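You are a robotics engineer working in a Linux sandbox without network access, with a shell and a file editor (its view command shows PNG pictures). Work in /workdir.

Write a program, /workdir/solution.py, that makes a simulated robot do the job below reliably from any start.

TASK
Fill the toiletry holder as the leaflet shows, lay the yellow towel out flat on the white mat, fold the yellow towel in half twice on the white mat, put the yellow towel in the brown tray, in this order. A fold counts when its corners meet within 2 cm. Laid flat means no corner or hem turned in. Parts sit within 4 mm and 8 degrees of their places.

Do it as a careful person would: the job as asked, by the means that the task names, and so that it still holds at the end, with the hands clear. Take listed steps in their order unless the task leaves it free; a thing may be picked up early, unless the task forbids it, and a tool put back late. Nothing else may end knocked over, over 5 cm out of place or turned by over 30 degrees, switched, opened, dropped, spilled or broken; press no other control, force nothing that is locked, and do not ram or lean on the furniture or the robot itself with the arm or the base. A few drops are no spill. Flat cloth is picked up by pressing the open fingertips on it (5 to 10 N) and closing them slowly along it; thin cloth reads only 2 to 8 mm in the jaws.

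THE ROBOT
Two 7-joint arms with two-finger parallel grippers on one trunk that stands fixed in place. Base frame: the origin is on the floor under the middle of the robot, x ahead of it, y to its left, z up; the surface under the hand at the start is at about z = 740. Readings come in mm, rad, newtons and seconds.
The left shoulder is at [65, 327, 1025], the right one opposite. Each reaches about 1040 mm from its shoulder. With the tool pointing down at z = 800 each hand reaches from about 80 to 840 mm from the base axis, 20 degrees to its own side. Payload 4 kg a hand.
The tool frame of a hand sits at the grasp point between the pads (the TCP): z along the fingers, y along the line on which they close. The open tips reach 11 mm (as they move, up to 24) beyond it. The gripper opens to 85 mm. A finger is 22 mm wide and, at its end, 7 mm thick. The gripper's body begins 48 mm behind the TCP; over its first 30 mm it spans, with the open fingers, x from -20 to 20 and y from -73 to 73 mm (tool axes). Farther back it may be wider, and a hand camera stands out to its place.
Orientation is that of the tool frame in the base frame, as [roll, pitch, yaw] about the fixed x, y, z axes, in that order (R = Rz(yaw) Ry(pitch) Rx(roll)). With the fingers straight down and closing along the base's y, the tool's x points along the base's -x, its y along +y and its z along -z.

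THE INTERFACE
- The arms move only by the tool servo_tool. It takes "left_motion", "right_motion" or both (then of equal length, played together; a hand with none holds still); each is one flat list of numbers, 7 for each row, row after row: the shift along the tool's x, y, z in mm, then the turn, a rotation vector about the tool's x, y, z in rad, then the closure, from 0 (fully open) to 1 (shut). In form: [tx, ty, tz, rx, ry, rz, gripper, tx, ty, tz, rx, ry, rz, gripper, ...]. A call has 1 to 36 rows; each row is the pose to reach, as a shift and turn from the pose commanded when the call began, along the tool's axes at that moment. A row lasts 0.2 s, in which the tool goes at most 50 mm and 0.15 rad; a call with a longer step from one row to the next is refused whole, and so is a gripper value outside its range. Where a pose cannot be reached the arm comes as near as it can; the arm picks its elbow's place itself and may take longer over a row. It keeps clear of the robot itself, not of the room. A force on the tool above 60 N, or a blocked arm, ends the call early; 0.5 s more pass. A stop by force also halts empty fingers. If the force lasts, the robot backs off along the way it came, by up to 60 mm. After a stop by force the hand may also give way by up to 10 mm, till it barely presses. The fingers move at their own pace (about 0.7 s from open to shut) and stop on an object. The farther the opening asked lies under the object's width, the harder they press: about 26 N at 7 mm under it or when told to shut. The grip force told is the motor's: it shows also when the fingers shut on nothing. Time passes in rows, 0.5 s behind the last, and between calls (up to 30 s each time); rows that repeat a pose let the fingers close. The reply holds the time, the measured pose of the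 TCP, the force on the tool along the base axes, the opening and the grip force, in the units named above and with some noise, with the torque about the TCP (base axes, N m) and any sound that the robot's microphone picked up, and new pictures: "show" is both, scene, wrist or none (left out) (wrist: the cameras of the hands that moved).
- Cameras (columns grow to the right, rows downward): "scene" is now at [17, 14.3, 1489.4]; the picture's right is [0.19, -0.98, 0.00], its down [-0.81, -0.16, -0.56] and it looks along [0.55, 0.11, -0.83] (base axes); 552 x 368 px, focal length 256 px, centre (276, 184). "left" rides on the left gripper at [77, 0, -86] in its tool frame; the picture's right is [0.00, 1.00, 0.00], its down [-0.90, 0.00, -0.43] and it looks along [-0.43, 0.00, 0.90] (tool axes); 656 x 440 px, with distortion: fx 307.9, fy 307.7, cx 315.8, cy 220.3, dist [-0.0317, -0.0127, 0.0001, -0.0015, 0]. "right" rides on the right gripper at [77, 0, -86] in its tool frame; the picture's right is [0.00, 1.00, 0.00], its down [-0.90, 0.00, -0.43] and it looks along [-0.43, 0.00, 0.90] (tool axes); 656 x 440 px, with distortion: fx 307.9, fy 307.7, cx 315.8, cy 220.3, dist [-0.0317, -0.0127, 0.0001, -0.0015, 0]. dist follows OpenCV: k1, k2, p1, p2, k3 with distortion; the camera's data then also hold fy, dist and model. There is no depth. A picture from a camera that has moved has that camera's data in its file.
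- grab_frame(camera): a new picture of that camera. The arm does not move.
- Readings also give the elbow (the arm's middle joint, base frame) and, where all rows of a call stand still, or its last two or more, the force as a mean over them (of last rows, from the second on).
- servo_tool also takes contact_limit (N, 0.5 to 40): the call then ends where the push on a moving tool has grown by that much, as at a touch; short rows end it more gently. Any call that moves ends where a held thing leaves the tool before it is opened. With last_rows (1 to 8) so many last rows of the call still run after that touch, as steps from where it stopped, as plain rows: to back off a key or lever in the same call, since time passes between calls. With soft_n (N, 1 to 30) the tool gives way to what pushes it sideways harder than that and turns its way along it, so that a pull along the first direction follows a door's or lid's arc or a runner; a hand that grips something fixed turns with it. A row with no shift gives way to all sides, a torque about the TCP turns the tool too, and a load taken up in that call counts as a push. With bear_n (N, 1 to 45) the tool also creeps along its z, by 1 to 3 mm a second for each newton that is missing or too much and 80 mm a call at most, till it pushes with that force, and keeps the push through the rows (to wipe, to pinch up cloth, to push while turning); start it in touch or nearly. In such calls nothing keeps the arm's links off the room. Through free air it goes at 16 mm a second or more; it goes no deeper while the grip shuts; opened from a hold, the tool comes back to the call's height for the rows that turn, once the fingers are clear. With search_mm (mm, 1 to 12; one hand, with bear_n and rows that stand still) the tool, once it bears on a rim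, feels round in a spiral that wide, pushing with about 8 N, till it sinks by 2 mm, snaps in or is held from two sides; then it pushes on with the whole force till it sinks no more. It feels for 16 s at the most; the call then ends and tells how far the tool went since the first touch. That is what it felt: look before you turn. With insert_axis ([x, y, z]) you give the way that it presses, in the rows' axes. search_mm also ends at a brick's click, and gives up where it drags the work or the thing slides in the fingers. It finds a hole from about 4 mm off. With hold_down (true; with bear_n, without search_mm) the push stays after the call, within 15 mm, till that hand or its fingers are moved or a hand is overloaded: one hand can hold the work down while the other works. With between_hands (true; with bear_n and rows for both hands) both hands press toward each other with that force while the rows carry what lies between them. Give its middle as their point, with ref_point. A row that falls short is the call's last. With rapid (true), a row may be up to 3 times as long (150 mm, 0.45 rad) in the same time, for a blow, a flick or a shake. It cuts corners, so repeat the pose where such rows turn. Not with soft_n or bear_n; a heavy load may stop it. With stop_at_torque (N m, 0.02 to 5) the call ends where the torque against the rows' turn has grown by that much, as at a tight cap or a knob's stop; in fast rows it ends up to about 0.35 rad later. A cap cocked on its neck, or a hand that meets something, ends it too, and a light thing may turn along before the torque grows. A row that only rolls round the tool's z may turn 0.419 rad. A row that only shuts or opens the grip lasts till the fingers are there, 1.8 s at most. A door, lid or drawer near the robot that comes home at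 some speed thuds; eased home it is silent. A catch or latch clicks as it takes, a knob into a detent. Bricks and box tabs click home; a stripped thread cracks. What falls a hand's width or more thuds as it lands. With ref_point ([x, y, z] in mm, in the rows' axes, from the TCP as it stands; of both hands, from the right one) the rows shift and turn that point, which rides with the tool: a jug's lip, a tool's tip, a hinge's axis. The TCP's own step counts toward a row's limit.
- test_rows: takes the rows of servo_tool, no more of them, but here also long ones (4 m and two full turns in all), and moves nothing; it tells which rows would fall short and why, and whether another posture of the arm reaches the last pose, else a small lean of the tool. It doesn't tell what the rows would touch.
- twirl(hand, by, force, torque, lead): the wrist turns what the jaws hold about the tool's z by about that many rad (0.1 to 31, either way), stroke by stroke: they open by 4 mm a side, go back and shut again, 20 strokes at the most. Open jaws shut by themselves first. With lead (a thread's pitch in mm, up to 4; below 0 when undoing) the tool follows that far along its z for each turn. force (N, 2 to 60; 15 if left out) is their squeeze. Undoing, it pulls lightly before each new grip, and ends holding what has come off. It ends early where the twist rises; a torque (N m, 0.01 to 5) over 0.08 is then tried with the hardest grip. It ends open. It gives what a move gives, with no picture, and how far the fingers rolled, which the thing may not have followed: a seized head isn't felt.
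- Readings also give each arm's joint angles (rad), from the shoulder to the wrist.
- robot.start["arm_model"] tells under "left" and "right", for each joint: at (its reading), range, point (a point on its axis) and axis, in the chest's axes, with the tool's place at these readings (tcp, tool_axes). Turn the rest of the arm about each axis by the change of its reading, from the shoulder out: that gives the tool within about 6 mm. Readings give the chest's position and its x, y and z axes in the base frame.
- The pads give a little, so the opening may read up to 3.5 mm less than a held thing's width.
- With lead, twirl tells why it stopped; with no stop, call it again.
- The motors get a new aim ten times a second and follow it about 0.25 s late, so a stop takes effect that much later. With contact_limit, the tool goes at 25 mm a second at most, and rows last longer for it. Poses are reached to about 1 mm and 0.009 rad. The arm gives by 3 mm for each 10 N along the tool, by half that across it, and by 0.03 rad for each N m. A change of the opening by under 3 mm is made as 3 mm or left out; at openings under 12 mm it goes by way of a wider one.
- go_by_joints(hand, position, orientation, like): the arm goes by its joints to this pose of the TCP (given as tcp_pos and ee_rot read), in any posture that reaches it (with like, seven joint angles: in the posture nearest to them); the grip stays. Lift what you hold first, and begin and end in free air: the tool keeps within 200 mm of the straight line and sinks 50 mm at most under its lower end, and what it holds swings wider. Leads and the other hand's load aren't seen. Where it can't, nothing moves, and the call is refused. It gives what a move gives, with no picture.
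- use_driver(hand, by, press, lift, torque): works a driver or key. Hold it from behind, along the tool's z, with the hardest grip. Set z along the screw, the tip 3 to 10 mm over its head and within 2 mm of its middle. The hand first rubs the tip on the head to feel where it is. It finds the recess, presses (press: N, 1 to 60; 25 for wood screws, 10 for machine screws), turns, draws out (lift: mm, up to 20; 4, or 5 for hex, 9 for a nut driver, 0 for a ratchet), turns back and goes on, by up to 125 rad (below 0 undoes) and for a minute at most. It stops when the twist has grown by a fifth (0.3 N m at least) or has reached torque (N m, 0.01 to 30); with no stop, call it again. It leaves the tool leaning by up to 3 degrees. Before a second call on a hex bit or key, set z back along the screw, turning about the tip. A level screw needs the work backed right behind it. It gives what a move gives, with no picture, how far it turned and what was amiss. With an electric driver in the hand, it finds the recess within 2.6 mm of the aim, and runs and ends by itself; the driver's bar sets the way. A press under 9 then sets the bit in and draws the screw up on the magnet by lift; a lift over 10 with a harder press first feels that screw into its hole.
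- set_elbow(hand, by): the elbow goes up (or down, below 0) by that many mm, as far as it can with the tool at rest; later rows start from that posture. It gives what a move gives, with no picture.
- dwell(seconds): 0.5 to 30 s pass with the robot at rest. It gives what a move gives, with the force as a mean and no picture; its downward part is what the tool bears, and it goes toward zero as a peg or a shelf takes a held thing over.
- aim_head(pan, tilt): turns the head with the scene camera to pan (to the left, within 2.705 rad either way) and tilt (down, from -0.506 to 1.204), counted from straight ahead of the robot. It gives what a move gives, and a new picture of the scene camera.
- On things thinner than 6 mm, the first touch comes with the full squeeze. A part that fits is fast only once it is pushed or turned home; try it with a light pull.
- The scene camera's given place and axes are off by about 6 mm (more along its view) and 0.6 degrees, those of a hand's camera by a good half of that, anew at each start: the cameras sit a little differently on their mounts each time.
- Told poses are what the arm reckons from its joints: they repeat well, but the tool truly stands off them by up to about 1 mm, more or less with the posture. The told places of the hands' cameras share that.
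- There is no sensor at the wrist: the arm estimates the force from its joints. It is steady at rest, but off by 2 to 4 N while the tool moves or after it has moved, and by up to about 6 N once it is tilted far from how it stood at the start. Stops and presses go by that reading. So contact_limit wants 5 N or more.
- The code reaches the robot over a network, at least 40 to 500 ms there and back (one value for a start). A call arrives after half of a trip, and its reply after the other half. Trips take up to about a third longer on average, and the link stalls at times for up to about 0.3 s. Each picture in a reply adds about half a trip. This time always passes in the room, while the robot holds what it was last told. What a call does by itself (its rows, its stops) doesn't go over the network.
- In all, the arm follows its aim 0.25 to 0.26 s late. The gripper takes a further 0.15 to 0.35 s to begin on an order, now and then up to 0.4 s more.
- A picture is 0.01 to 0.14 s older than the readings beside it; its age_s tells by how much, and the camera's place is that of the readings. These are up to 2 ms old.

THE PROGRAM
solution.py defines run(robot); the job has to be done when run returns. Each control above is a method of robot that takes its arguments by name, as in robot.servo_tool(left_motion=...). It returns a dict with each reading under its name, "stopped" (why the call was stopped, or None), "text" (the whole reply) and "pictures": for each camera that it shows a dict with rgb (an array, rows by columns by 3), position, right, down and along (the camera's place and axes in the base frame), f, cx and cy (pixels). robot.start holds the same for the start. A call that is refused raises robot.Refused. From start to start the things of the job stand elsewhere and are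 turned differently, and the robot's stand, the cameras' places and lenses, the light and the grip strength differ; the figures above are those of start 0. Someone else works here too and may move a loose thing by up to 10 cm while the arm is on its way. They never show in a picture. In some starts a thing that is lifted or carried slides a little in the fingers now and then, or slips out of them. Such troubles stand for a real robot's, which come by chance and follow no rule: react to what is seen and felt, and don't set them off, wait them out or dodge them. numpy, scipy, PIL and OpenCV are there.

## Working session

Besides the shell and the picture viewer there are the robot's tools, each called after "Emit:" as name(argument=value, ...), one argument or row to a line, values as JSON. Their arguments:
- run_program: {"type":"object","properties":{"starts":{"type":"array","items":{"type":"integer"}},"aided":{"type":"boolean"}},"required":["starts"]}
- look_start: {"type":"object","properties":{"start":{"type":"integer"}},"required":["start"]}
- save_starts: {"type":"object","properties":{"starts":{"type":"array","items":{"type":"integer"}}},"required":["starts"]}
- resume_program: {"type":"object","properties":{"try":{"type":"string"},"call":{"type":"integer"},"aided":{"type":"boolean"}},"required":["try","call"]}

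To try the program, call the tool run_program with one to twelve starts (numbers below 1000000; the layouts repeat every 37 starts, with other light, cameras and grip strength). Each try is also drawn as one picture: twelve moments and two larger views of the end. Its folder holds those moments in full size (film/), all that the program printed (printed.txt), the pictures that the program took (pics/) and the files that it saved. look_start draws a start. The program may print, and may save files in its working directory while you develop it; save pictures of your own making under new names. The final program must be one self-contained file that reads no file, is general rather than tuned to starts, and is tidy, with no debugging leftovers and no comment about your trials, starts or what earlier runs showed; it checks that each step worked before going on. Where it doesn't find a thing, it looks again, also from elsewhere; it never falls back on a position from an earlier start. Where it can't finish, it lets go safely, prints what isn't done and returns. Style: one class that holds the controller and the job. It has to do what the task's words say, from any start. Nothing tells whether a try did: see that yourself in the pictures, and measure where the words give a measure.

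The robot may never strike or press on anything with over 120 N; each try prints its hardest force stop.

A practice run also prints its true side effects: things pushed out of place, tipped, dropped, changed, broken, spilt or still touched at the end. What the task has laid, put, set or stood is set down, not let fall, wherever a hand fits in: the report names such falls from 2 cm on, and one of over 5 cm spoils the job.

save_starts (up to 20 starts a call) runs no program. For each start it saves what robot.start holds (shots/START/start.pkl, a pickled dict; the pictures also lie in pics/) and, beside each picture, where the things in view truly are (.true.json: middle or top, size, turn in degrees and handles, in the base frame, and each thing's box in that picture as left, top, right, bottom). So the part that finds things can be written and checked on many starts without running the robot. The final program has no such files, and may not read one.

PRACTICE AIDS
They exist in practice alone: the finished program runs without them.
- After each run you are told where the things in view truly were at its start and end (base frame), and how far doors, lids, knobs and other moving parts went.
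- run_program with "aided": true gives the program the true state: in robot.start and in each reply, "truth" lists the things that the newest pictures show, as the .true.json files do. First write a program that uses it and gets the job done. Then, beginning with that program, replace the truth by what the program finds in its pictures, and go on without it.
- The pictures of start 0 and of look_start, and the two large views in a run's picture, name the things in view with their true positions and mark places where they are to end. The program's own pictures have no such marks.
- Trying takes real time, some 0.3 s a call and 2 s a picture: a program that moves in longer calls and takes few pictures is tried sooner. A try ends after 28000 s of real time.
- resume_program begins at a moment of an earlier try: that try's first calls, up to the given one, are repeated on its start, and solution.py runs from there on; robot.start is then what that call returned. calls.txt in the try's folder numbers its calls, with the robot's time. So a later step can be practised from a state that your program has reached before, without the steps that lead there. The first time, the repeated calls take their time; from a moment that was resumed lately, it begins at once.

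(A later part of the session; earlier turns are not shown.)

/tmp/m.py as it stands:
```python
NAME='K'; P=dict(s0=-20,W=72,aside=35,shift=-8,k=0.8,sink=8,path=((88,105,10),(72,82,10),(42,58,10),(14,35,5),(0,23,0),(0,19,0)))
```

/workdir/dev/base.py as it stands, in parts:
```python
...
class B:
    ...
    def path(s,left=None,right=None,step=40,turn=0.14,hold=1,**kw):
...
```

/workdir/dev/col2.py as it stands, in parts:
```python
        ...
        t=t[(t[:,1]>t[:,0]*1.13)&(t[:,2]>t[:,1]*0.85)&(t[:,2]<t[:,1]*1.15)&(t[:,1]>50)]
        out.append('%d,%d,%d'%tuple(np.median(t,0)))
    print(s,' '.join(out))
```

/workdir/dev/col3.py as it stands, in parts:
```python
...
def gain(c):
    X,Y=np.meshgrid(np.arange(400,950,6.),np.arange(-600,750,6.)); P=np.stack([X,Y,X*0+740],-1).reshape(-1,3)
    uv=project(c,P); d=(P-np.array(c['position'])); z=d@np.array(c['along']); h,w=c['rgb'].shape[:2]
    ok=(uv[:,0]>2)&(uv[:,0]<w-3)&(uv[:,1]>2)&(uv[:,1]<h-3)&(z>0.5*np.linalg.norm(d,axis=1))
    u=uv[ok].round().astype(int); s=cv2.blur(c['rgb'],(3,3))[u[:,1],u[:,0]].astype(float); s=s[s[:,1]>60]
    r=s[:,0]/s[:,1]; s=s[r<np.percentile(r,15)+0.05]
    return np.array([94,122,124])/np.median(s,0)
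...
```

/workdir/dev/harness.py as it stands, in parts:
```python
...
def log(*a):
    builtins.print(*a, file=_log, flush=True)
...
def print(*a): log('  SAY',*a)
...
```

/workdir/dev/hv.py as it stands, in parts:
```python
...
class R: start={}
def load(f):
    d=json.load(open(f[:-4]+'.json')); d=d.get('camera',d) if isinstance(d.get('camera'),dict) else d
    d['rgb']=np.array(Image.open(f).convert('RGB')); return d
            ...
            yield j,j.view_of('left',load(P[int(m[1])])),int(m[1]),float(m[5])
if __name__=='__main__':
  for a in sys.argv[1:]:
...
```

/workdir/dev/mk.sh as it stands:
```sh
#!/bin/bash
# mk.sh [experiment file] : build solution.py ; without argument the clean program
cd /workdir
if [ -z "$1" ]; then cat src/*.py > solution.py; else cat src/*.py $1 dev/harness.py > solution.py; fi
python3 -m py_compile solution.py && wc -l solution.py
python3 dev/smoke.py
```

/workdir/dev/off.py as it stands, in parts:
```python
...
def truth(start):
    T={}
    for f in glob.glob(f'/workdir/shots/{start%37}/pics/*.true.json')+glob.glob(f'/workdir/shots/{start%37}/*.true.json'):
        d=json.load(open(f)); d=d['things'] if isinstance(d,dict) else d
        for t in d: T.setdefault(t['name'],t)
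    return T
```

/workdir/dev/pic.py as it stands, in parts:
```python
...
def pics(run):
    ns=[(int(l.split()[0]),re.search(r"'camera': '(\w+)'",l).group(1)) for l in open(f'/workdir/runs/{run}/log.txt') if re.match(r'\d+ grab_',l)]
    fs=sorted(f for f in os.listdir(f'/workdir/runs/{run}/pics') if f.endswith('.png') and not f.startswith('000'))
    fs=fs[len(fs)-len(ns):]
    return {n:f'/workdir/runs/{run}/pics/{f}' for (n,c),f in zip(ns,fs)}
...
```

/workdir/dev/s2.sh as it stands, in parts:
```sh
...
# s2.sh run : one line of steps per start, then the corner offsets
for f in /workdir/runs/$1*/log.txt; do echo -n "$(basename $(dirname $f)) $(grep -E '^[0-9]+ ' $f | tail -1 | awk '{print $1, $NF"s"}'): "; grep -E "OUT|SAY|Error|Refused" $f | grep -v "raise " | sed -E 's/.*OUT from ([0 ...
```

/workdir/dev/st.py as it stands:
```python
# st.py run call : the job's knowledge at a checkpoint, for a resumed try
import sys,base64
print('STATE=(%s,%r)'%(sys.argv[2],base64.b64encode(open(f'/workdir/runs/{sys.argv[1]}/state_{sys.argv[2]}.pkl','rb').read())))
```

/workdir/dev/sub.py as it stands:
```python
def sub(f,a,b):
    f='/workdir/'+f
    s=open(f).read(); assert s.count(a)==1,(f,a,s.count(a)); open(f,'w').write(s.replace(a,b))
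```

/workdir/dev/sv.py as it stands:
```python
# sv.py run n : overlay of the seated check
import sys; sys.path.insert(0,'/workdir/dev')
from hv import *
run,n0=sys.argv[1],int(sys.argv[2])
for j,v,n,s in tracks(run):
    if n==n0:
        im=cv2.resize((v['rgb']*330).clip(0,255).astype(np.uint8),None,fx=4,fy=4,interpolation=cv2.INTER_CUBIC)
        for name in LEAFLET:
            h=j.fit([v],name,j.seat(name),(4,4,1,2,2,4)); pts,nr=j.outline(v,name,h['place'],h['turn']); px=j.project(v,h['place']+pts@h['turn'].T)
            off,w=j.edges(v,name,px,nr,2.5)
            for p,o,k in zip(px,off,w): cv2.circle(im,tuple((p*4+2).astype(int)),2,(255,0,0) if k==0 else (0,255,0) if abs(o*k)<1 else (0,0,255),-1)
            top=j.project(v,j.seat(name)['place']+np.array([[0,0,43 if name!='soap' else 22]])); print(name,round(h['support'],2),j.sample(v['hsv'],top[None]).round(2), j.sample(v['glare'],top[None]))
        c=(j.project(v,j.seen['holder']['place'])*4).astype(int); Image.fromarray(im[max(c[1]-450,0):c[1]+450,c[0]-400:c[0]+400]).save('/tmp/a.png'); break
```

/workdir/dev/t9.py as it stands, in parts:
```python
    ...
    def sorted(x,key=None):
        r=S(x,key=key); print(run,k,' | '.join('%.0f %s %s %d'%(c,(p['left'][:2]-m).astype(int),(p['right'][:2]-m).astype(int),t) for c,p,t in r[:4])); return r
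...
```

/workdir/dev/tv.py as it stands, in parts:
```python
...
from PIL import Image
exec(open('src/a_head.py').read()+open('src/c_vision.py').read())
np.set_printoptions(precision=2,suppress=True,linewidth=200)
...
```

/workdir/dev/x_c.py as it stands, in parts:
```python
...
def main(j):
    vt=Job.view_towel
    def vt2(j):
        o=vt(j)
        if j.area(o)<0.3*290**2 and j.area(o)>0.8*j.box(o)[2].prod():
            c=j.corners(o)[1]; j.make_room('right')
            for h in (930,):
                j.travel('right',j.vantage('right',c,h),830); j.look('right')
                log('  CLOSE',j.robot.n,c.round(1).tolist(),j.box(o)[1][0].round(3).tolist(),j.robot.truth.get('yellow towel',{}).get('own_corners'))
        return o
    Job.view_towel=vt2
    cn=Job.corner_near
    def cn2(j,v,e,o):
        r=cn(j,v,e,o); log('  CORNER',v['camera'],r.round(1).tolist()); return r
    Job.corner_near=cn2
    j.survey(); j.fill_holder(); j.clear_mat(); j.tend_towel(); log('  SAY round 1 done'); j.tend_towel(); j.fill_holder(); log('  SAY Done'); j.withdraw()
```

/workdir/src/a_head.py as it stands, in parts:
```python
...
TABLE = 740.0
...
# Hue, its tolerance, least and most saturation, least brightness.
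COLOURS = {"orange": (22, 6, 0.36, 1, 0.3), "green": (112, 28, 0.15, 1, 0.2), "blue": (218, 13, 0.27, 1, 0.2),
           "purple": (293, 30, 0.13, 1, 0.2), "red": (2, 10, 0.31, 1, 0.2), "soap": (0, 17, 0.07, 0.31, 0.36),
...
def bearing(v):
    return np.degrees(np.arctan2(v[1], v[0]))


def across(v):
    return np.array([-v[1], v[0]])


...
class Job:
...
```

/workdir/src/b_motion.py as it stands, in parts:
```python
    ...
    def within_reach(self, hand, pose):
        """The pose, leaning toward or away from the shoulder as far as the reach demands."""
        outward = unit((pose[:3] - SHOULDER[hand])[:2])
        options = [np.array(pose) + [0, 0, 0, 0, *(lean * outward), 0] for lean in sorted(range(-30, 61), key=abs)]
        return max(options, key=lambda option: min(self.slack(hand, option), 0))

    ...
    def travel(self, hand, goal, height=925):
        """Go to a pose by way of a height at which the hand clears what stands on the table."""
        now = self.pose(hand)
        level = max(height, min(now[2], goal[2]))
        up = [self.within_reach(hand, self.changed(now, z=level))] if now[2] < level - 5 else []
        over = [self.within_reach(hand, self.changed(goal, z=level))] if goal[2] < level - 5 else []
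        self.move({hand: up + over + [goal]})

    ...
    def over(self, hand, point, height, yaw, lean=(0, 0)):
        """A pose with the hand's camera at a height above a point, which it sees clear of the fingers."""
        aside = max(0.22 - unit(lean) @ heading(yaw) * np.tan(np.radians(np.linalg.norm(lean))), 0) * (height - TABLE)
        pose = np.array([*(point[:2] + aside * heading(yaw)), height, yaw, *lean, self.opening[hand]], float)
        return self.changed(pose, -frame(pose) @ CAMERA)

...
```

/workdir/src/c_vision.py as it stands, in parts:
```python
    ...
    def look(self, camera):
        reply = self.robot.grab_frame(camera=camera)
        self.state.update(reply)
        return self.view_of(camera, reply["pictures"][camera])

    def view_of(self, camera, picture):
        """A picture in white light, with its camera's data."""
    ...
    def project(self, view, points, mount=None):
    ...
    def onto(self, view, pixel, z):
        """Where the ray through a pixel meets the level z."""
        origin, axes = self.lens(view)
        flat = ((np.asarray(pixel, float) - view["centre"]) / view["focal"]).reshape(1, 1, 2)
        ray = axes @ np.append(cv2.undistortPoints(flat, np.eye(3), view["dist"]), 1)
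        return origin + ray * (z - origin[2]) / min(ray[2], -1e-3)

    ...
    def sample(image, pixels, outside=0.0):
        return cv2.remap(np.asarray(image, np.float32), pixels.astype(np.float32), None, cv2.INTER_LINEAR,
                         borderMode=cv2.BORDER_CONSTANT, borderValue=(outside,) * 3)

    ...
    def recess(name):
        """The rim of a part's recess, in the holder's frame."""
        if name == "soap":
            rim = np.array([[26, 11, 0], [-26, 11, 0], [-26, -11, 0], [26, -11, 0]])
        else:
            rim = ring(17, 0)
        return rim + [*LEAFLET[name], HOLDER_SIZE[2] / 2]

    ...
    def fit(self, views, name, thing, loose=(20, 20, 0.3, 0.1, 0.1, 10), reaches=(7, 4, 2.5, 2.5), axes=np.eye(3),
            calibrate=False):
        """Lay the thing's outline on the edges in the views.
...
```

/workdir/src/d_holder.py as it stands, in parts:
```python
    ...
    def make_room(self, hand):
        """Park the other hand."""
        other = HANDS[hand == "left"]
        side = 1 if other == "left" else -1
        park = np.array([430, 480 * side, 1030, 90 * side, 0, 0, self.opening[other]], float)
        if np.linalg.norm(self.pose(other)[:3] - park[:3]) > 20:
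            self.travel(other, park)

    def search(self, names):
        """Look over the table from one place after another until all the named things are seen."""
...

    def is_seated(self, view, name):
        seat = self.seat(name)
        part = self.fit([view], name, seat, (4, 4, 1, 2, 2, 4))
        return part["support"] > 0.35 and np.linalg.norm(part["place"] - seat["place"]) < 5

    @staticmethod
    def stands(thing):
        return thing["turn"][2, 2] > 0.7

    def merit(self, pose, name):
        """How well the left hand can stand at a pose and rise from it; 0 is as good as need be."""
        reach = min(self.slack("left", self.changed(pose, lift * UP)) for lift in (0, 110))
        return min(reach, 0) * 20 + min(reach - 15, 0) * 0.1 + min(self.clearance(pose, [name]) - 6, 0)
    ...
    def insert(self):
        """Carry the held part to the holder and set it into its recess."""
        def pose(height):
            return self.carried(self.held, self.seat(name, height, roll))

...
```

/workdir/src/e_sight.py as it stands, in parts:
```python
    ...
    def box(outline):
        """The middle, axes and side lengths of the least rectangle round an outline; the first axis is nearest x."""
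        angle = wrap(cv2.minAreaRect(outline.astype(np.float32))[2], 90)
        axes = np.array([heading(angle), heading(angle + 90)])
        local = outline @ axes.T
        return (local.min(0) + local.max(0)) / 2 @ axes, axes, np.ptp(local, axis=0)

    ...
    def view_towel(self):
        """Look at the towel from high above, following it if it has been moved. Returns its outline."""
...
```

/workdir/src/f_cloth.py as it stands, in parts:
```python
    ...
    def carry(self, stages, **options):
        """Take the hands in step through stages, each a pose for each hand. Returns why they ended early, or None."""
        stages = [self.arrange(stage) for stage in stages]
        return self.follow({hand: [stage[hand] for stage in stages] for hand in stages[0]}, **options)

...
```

View /tmp/a.png

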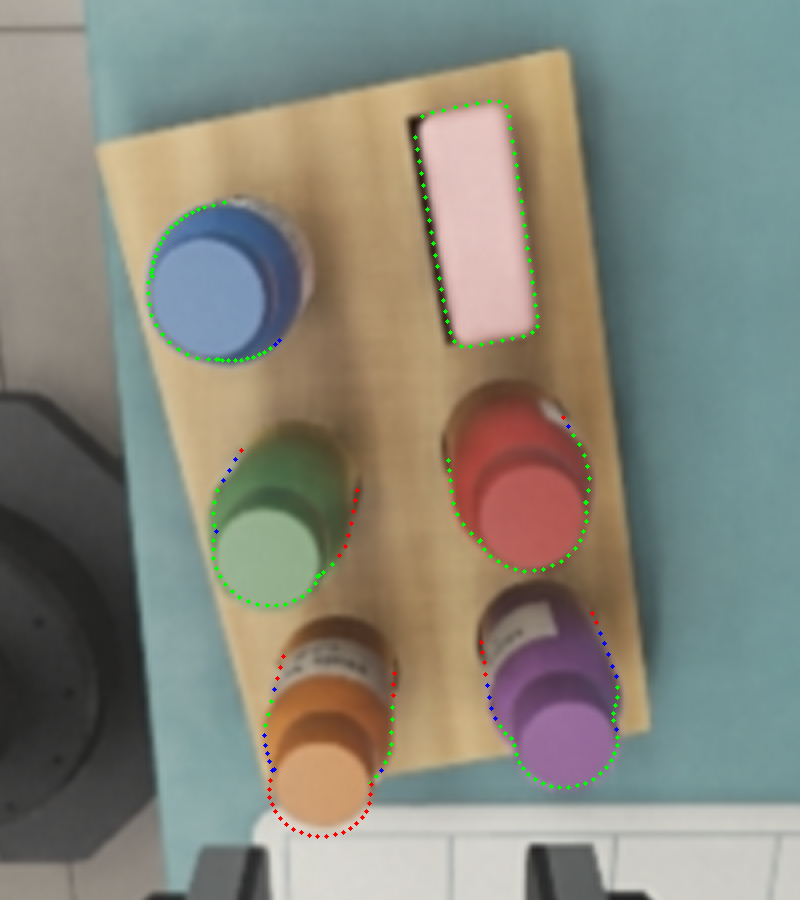

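```bash
cd /workdir && python3 - <<'EOF'
import sys; sys.path.insert(0,'/workdir/dev')
from sub import sub
sub('src/a_head.py','"orange": (22, 6, 0.36, 1, 0.3)','"orange": (22, 8, 0.36, 1, 0.3)')
f='src/d_holder.py'
sub(f,'''    def is_seated(self, view, name):
        seat = self.seat(name)
        part = self.fit([view], name, seat, (4, 4, 1, 2, 2, 4))
        return part["support"] > 0.35 and np.linalg.norm(part["place"] - seat["place"]) < 5
''','''    def is_seated(self, view, name):
        """Whether the view, or else a closer one, shows the part in its recess."""
        def shown_by(view):
            part = self.fit([view], name, seat, (4, 4, 1, 2, 2, 4))
            return part["support"] > 0.35 and np.linalg.norm(part["place"] - seat["place"]) < 5

        seat = self.seat(name)
        if shown_by(view):
            return True
        self.travel("left", self.within_reach("left", self.over("left", seat["place"], 1020, 30)))
        return shown_by(self.look("left"))
''')
EOF
python3 dev/sv.py 076_start17 115 | head -1; for d in runs/076_*; do echo -n "$(basename $d) $(stat -c %y $d/log.txt | cut -c12-16); "; done; echo
cat > dev/cl.py <<'EOF'
import sys; sys.path.insert(0,'/workdir/dev')
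from hv import *
def closes(runs):
    for f in sorted(sum([glob.glob(f'/workdir/runs/{r}*/log.txt') for r in runs],[])):
        run=f.split('/')[-2]; L=open(f).read().split('\n'); P=pics(run); j=Job(R()); j.mount={k:np.array(v) for k,v in eval([l for l in L if l.startswith('mount')][0][6:]).items()}
        rp=[n for n in sorted(P) if 'right' in P[n]]
        if not rp: continue
        j.view_of('right',load(P[rp[0]])); prev=None; stage=None
        for l in L:
            if 'OUT from' in l: prev,stage=stage,(l.split('folds')[1].split()[0] if 'area 0.2' not in l else 'q')
            if 'round 1 done' in l: stage='x'
            m=re.match(r'  CLOSE (\d+) (\[.*?\]) (\[.*?\]) (.*)',l)
            if m:
                kind='mat' if prev=='1' else 'tray' if prev=='q' and last=='mat' else 'other'; last=kind
                if kind!='other': yield dict(run=run,n=int(m[1]),kind=kind,c=np.array(eval(m[2])),way=np.array(eval(m[3])),T=np.array(eval(m[4])),f=P[int(m[1])],gain=j.gain['right'],mount=j.mount)
def view(o):
    j=Job(R()); j.gain['right']=o['gain']; j.mount=o['mount']; return j,j.view_of('right',load(o['f']))
def gap(T): return np.linalg.norm(T[:,None,:2]-T[:,:2],axis=2).max()
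def tile(o,S=2.0,H=60,extra=None):
    j,v=view(o); a=o['way']; b=across(a); st=np.arange(-H*S,H*S)/S; u,w=np.meshgrid(-st,-st); c=o['c']-20*a+20*b
    pts=np.dstack([c[0]+w*a[0]+u*b[0],c[1]+w*a[1]+u*b[1],np.full_like(u,760)]); im=(j.sample(v['rgb'],j.project(v,pts))*300).clip(0,255).astype(np.uint8)
    def px(p): q=j.onto(v,j.project(v,np.array(p,float)),760)[:2]-c; return (int(S*(H-q@b)),int(S*(H-q@a)))
    for p,col in zip(o['T'][np.argsort(o['T'][:,2])],[(0,0,255),(0,200,0),(255,0,255),(255,0,0)]): cv2.circle(im,px(p),2,col,-1)
    if extra: extra(im,px,j,v,o)
    cv2.putText(im,'%s:%d %s %.0f'%(o['run'][9:],o['n'],o['kind'],gap(o['T'])),(2,12),0,.42,(0,0,0),1); return im
def sheet(ims,cols=6):
    ims=ims+[ims[0]*0]*(-len(ims)%cols); Image.fromarray(np.vstack([np.hstack(ims[i:i+cols]) for i in range(0,len(ims),cols)])).save('/tmp/a.png')
if __name__=='__main__':
    O=list(closes(sys.argv[2:])); pickle.dump(O,open('/tmp/cl.pkl','wb')); print(len(O)); sheet([tile(o) for o in O if o['kind']==sys.argv[1]])
EOF
python3 dev/cl.py mat 076
```

```text
orange 0.57 [[[28.63  0.44  0.63]]] [[0.]]
076_start17 01:28; 076_start19 01:53; 076_start22 02:26; 076_start23 02:04; 076_start25 02:07; 076_start27 02:03; 076_start29 02:14; 076_start33 01:58; 076_start36 02:11; 076_start41 02:07; 076_start45 02:11; 076_start46 02:01; 
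46
```

View /tmp/a.png

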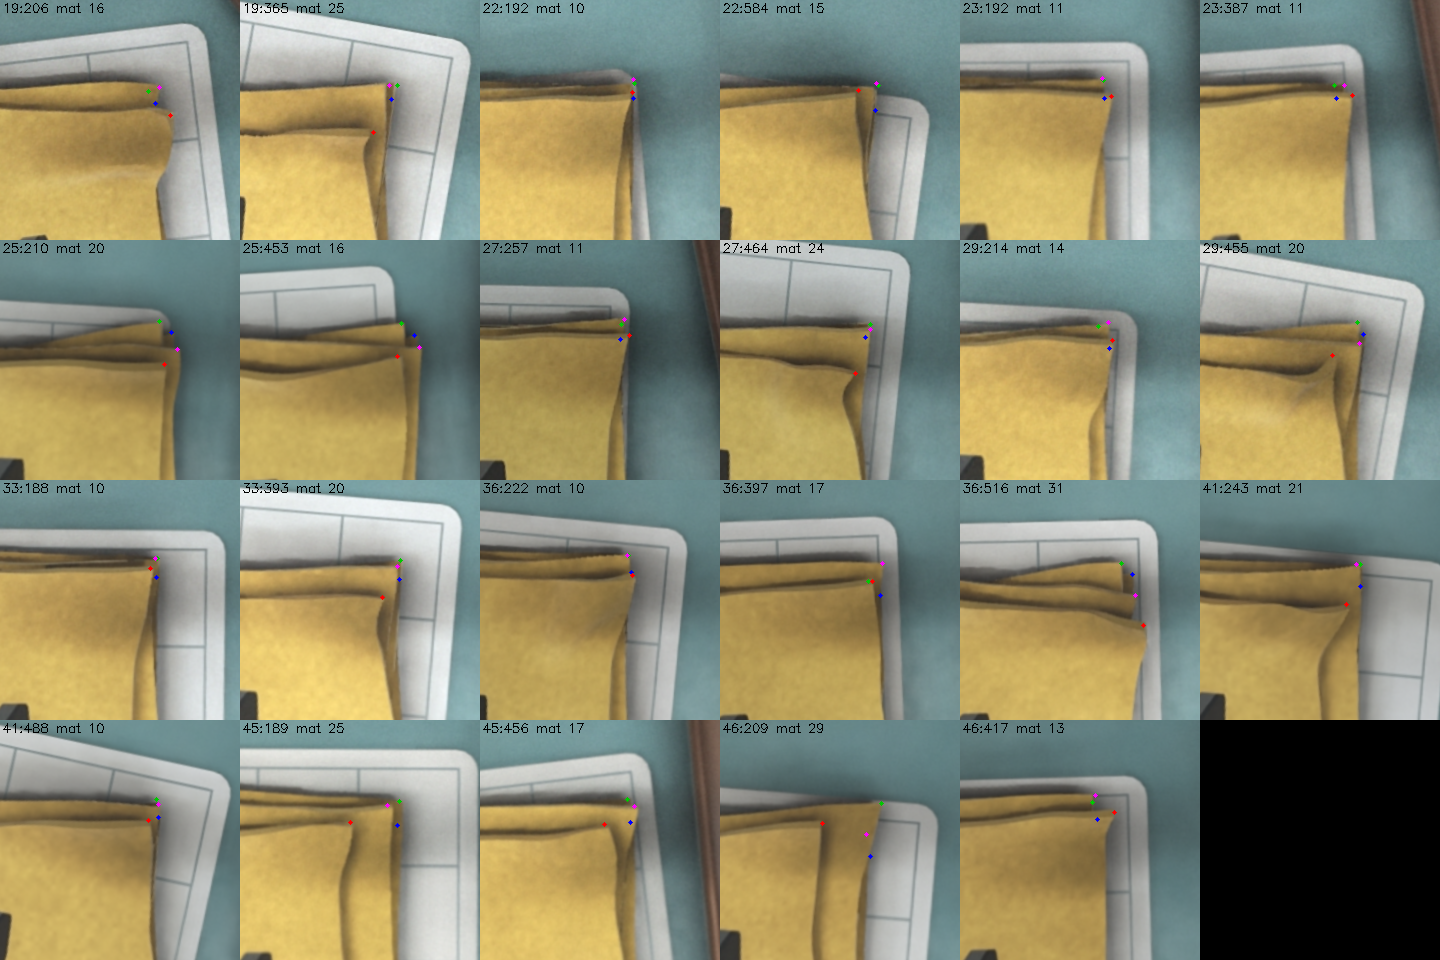

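```bash
cd /workdir && python3 dev/cl.py tray 076; cat dev/res.py dev/u.sh; ls runs/076_start41 | tr '\n' ' '
```

```text
46
# res.py run : code that restores the job's knowledge for a resumed try
import sys; exec(open('/workdir/dev/off.py').read())
run=sys.argv[1]; s=int(run.split('start')[1]); L=open(f'/workdir/runs/{run}/log.txt').read().split('\n')
m=[l for l in L if l.startswith('mount')][0][6:]; seen={}
for n,t in truth(s).items():
    k=n.split()[0] if 'bottle' in n else next((k for k in('soap','holder','mat','tray') if k in n and 'goal' not in n),None)
    if k: seen[k]=(t.get('centre',t.get('top'))[:2]+[{'mat':741,'tray':752}.get(k) or t['centre'][2]],t['yaw']+90*(k in('mat','tray')))
print(f'''
def restore(j):
    j.mount={{k:np.array(v) for k,v in {m}.items()}}
    j.seen={{k:dict(place=np.array(p,float),turn=turn(y*UP)) for k,(p,y) in {seen}.items()}}
    for h in HANDS: j.opening[h]=0 if j.state[h+'_grip_force']>4 else j.width(h)
    j.towel=j.seen['mat']['place'][:2]
def sides(j,o):
    C=j.corners(o); log('  OUT area %.2f'%(j.area(o)/290**2),'corners',C.round().tolist(),np.linalg.norm(C-np.roll(C,-1,0),axis=1).round(),'tips',j.tips(o)[1].round())
    T=np.array(j.robot.truth['yellow towel']['own_corners'])[:,:2]; print('gaps',sorted(int(round(np.linalg.norm(T[i]-T[k]))) for i in range(4) for k in range(i)),T.astype(int).tolist())
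''')
#!/bin/bash
# u.sh run call name 'dict(...)'
cd /workdir; python3 dev/st.py $1 $2 > /tmp/st.py; echo "NAME='$3'; P=$4" > /tmp/m.py; dev/mk.sh "/tmp/st.py dev/x_u.py /tmp/m.py" > /dev/null
calls.txt film film.png log.txt pics printed.txt solution.py state_173.pkl state_182.pkl state_199.pkl state_218.pkl state_237.pkl state_255.pkl state_267.pkl state_279.pkl state_290.pkl state_311.pkl state_334.pkl state_359.pkl state_384.pkl state_404.pkl state_421.pkl state_442.pkl state_462.pkl state_482.pkl state_500.pkl 
```

View /tmp/a.png

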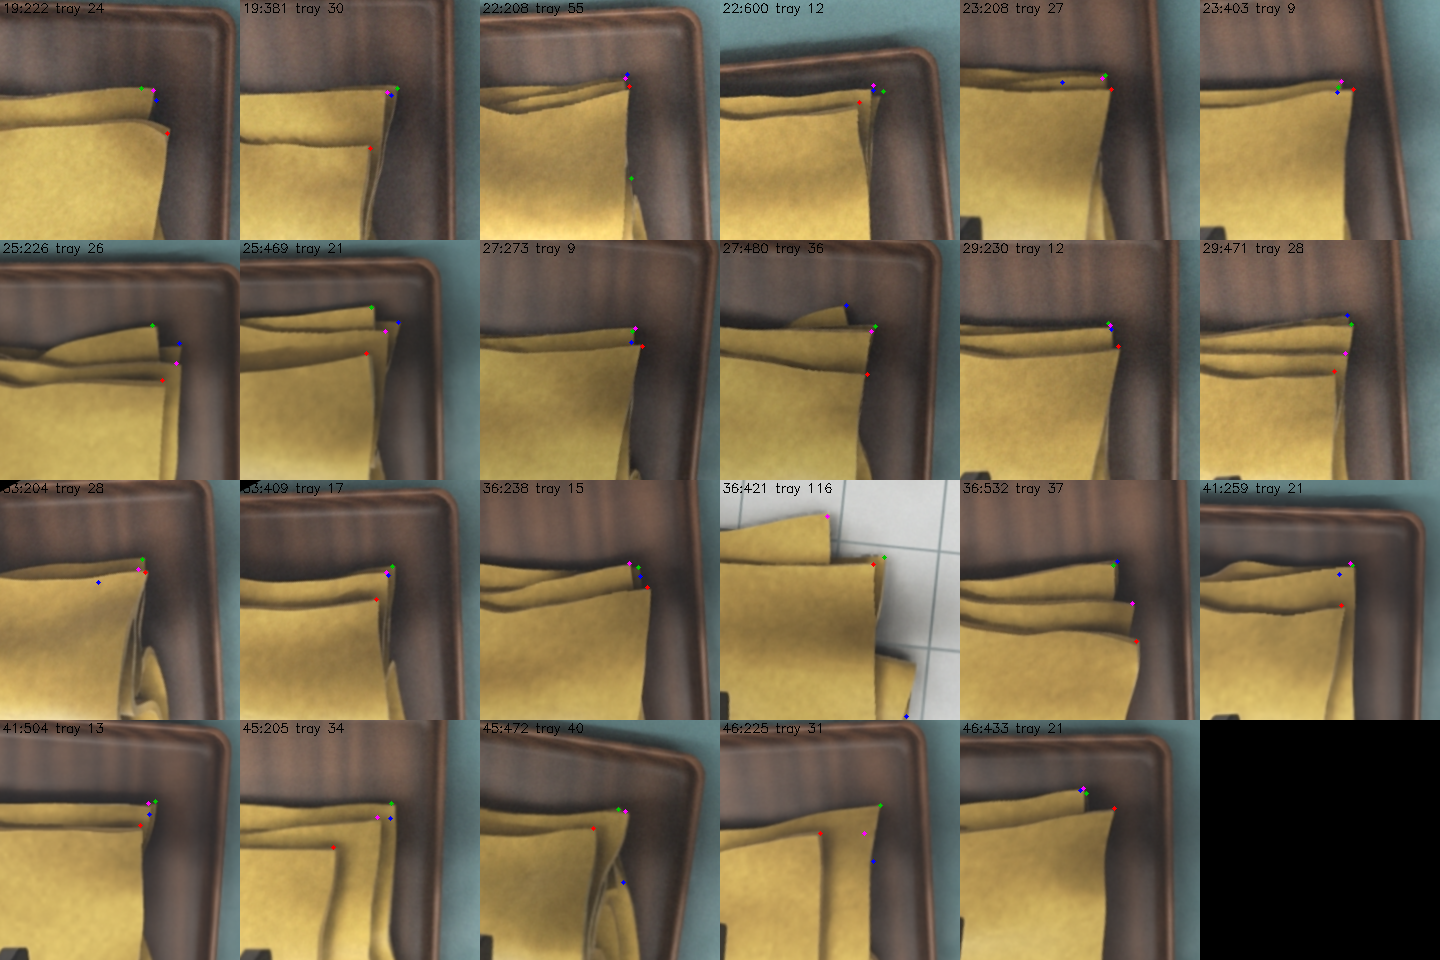

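```bash
cd /workdir && cat > dev/tt.py <<'EOF'
# tt.py runs : one line per transfer: corners relative to the fingertips in the towel's axes (way, across, z)
import re,sys,glob,numpy as np
for f in sorted(sum([glob.glob(f'/workdir/runs/{r}*/log.txt') for r in sys.argv[1:]],[])):
    L=open(f).read().split('\n'); T=None; prev=None; ev=[]; 
    for l in L:
        if 'TOWEL' in l:
            T=np.array(eval(l[l.index('['):l.rindex(']')+1]))
            if ev: ev[-1]['T']=T
        m=re.match(r'(\d+) servo(.*?) r n(\d+) p(\[.*?\]) F(\[.*?\]) w([\d.]+)',l)
        if m and ' l n' not in l: ev.append(dict(n=int(m[1]),p=np.array(eval(m[4])),F=eval(m[5]),w=float(m[6]),T=T,bear='bear' in l))
        m=re.match(r'  CLOSE (\d+) (\[.*?\]) (\[.*?\]) ',l)
        if m:
            way=np.array(eval(m[3])); ib=[i for i,e in enumerate(ev) if e['bear']]
            if prev and prev[1]=='1' and ib and len(ev)>ib[-1]+6:
                i=ib[-1]; o=np.argsort(ev[ib[0]-1]['T'][:,2])
                def rel(e,a): return ' '.join('%d,%d,%d'%((q-e['p'])[:2]@a,(q-e['p'])[:2]@[-a[1],a[0]],q[2]-740) for q in e['T'][o[[0,3]]])
                print(f.split('/')[-2][9:],ev[i]['n'],'w%.0f'%ev[i+2]['w'],'| pre',rel(ev[ib[0]-1],prev[0]),'| shut',rel(ev[i+1],prev[0]),'| hang',rel(ev[i+3],way),'| land',rel(ev[i+4],way),'F%.0f'%ev[i+4]['F'][2],'| end %.0f'%np.linalg.norm(T[:,None,:2]-T[:,:2],axis=2).max(),box)
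            prev=(way,st[-2]); ev=[]
        if 'OUT from' in l:
            st=globals().get('st',[None])+[l.split('folds')[1].split()[0]]; box=re.search(r'box \[(.*?)\]',l)[1]
EOF
python3 dev/tt.py 076
```

```text
19 211 w15 | pre 45,-48,5 42,-55,35 | shut 19,-50,5 31,-50,29 | hang 25,-53,107 35,-48,147 | land 23,-54,8 31,-50,41 F5 | end 24 152. 158.
19 370 w15 | pre 49,-54,8 38,-45,28 | shut 27,-55,8 23,-39,27 | hang 25,-55,93 25,-39,140 | land 36,-55,12 23,-40,42 F8 | end 30 149. 157.
22 197 w17 | pre 48,-51,5 53,-49,29 | shut 28,-48,5 38,-36,30 | hang 18,-44,80 47,-37,128 | land 6,-48,7 40,-29,46 F12 | end 55 135. 158.
22 589 w17 | pre 42,-49,5 56,-39,28 | shut 21,-43,4 38,-29,20 | hang 35,-37,99 49,-19,122 | land 43,-38,11 42,-15,35 F10 | end 12 145. 159.
23 197 w15 | pre 46,-50,5 49,-55,29 | shut 27,-44,5 43,-35,30 | hang 21,-53,96 47,-42,137 | land 37,-37,8 45,-36,39 F6 | end 27 140. 155.
23 392 w14 | pre 48,-46,5 52,-56,28 | shut 26,-44,5 38,-46,21 | hang 27,-52,101 41,-51,135 | land 31,-53,8 44,-48,38 F8 | end 9 147. 158.
25 215 w16 | pre 53,-52,5 42,-46,29 | shut 17,-55,5 32,-37,27 | hang 15,-58,104 36,-38,138 | land 22,-58,10 30,-39,34 F4 | end 26 163. 153.
25 458 w16 | pre 52,-55,6 43,-47,26 | shut 33,-48,5 33,-35,25 | hang 30,-54,89 36,-40,133 | land 47,-58,21 28,-40,40 F9 | end 21 141. 154.
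27 262 w17 | pre 46,-47,5 50,-53,27 | shut 22,-44,4 34,-45,18 | hang 16,-52,103 34,-52,135 | land 22,-54,8 31,-51,38 F7 | end 9 136. 155.
27 469 w16 | pre 50,-49,7 34,-47,25 | shut 28,-49,7 30,-35,26 | hang 30,-45,85 28,-40,140 | land 42,-47,9 23,-41,41 F6 | end 36 154. 154.
29 219 w16 | pre 42,-52,5 50,-54,30 | shut 18,-51,5 35,-46,18 | hang 19,-54,104 38,-49,131 | land 27,-53,8 35,-51,30 F4 | end 12 153. 153.
29 460 w16 | pre 52,-58,5 43,-43,26 | shut 32,-56,5 26,-41,27 | hang 26,-57,89 30,-41,140 | land 42,-55,8 28,-42,37 F5 | end 28 154. 155.
33 193 w17 | pre 44,-51,5 51,-49,26 | shut 20,-47,4 33,-43,18 | hang 16,-43,87 43,-37,125 | land 39,-26,8 38,-35,32 F10 | end 28 132. 159.
33 398 w19 | pre 50,-51,5 43,-43,24 | shut 27,-50,5 34,-32,24 | hang 24,-51,93 38,-34,133 | land 33,-51,8 33,-32,31 F6 | end 17 142. 161.
36 227 w16 | pre 49,-52,5 48,-54,33 | shut 26,-50,5 31,-49,28 | hang 24,-60,111 34,-49,151 | land 22,-59,10 32,-49,49 F5 | end 15 153. 158.
36 521 w16 | pre 52,-51,6 29,-56,32 | shut 29,-54,6 29,-43,39 | hang 24,-61,102 28,-40,162 | land 33,-57,11 26,-40,60 F6 | end 37 156. 154.
41 248 w16 | pre 45,-54,5 38,-47,23 | shut 18,-54,5 27,-36,26 | hang 16,-55,103 28,-36,141 | land 20,-56,8 24,-38,32 F8 | end 21 149. 156.
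41 493 w16 | pre 47,-51,5 49,-46,23 | shut 19,-52,5 34,-35,24 | hang 14,-54,102 30,-42,129 | land 20,-51,10 28,-37,31 F6 | end 13 153. 156.
45 194 w18 | pre 40,-54,5 44,-31,27 | shut 11,-52,5 24,-19,22 | hang 13,-64,126 24,-28,138 | land 12,-64,18 22,-23,35 F4 | end 34 150. 169.
45 461 w17 | pre 46,-49,5 47,-37,24 | shut 27,-47,5 30,-32,22 | hang 27,-54,86 29,-42,134 | land 2,-61,8 28,-40,39 F9 | end 40 133. 160.
46 214 w18 | pre 55,-63,5 50,-34,23 | shut 31,-62,6 30,-31,11 | hang 42,-62,124 40,-27,127 | land 39,-57,21 35,-26,22 F9 | end 31 156. 159.
46 422 w14 | pre 43,-47,6 52,-54,29 | shut 26,-44,5 36,-40,36 | hang 21,-50,90 45,-41,138 | land 39,-43,9 39,-41,40 F8 | end 21 150. 155.
```

```bash
cd /workdir && cat dev/st.py; cat > dev/x_n.py <<'EOF'
TRACE=[]
def main(j):
    def TT(): return np.array(j.robot.truth['yellow towel']['own_corners'],float)
    o=j.view_towel(); way=j.box(o)[1][0]; side=across(way); j.make_room('right')
    order=np.argsort(TT()[:,2]); 
    def rel(): T=TT()[order]; return ' '.join('%d,%d,%d'%((q[:2]-C0)@way,(q[:2]-C0)@side,q[2]-740) for q in T)
    C0=TT()[order[0],:2]; log('  NUD start',rel())
    for z,back,dx,dy in TESTS:
        p=TT()[order[3],:2]-back*way+14*side
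        def st(p,z): return {'right':np.array([*p,TABLE+z,bearing(way)-90,0,0,0])}
        j.carry([st(p,70 if j.pose('right')[2]<850 else 160),st(p,42)],step=30,rest=0); j.carry([st(p,z)],step=6,rest=2); a=rel(); F=j.state['right_ft_force']
        q=p+dx*way+dy*side; j.carry([st(q,z)],step=3); b=rel(); F2=j.state['right_ft_force']; j.carry([st(q,50)],step=10); j.look('right')
        log('  NUD',(z,back,dx,dy),F,F2,'pressed',a,'| moved',b,'| after',rel())
EOF
python3 dev/st.py 063_start2 98 > /tmp/st.py; echo "TESTS=[(26,14,10,0),(23,14,-10,0),(20,14,10,0),(24,14,0,-10),(24,14,0,10)]" > /tmp/m.py; dev/mk.sh "/tmp/st.py dev/x_n.py /tmp/m.py"
```

```text
# st.py run call : the job's knowledge at a checkpoint, for a resumed try
import sys,base64
print('STATE=(%s,%r)'%(sys.argv[2],base64.b64encode(open(f'/workdir/runs/{sys.argv[1]}/state_{sys.argv[2]}.pkl','rb').read())))
1489 solution.py
smoke ok: servo_tool
```

Emit:
resume_program(
  try="063_start2",
  call=98,
  aided=true,
)

```text
start 2: the program ran to its end; ended at 297 s after 29 calls; force stops 0; side effects: none; picture: runs/077_start2/film.png
truly, at the start (base frame, mm): toiletry holder middle [404.0, 402.0, 754.0], turned -101.0 degrees; orange hair wash bottle middle [669.0, 343.0, 783.0], turned 16.0 degrees; green hair balm bottle middle [597.0, 391.0, 783.0], turned 157.0 degrees; blue shower gel bottle middle [451.0, 589.0, 783.0], turned 10.0 degrees; purple hand cream bottle middle [576.0, 561.0, 783.0], turned -25.0 degrees; red bath foam bottle middle [680.0, 470.0, 783.0], turned -89.0 degrees; pink soap bar middle [505.0, 535.0, 762.0], turned 165.0 degrees; yellow towel middle [424.0, -325.0, 752.0], its own corners [[338.0, -226.0, 743.0], [426.0, -498.0, 745.0], [502.0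, -411.0, 743.0], [425.0, -158.0, 761.0]], 46% lying open; white mat top [530.0, 100.0, 742.0], turned -90.0 degrees; brown tray top [691.0, -243.0, 745.0], turned -59.0 degrees; toiletry leaflet middle [881.0, 290.0, 873.0], turned -104.0 degrees
truly, at the end (base frame, mm): toiletry holder middle [404.0, 402.0, 754.0], turned -101.0 degrees; orange hair wash bottle middle [669.0, 343.0, 783.0], turned 16.0 degrees; green hair balm bottle middle [597.0, 391.0, 783.0], turned 157.0 degrees; blue shower gel bottle middle [451.0, 589.0, 783.0], turned 10.0 degrees; purple hand cream bottle middle [576.0, 561.0, 783.0], turned -25.0 degrees; red bath foam bottle middle [680.0, 470.0, 783.0], turned -89.0 degrees; pink soap bar middle [505.0, 535.0, 762.0], turned 165.0 degrees; yellow towel middle [611.0, 24.0, 754.0], its own corners [[673.0, -59.0, 754.0], [660.0, -58.0, 769.0], [665.0, -54.0, 745.0], [665.0, -53.0, 751.0]], 28% lying open; white mat top [530.0, 100.0, 742.0], turned -90.0 degrees; brown tray top [691.0, -243.0, 745.0], turned -59.0 degrees; brown tray middle [691.0, -243.0, 752.0], turned -59.0 degrees; toiletry leaflet middle [881.0, 290.0, 873.0], turned -104.0 degrees
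```

```bash
cd /workdir; grep -h -E "NUD|Error" $(ls -d runs/* | tail -1)/log.txt
```

```text
  NUD start 0,0,5 0,1,11 8,-4,14 -8,-1,31
  NUD (26, 14, 10, 0) [-1.8, 0.4, 2.3] [-0.7, 0.3, -0.2] pressed 0,0,5 0,1,11 8,-4,14 -9,-1,31 | moved 0,0,5 0,1,11 9,-4,14 -3,-2,29 | after 0,0,5 0,1,11 9,-4,14 -3,-1,51
  NUD (23, 14, -10, 0) [-0.8, 0.3, 1.0] [-1.2, 1.0, -0.9] pressed 0,0,5 0,2,11 9,-4,15 -3,-5,27 | moved -3,0,5 -4,0,11 4,-6,14 -9,-6,28 | after -2,-1,5 -2,0,11 6,-5,14 -6,-7,29
  NUD (20, 14, 10, 0) [-2.5, 1.9, 1.2] [-3.8, 0.9, 0.8] pressed -2,0,5 -3,0,10 5,-5,16 -7,-8,20 | moved 8,0,5 7,1,10 17,-3,16 3,-7,21 | after 8,0,5 7,2,11 16,-2,14 3,-6,29
  NUD (24, 14, 0, -10) [-1.0, -0.2, -1.4] [0.0, 0.9, 0.8] pressed 8,0,5 7,2,11 16,-2,14 3,-6,27 | moved 7,0,5 7,1,10 16,-2,14 3,-8,24 | after 7,0,5 7,2,11 16,-2,14 2,-6,29
  NUD (24, 14, 0, 10) [-1.0, 1.1, 1.4] [-0.9, -0.4, -0.7] pressed 7,0,5 7,2,11 16,-2,14 2,-6,26 | moved 7,2,5 7,3,11 17,0,15 2,0,27 | after 7,1,5 7,2,11 16,-1,14 3,-3,29
```

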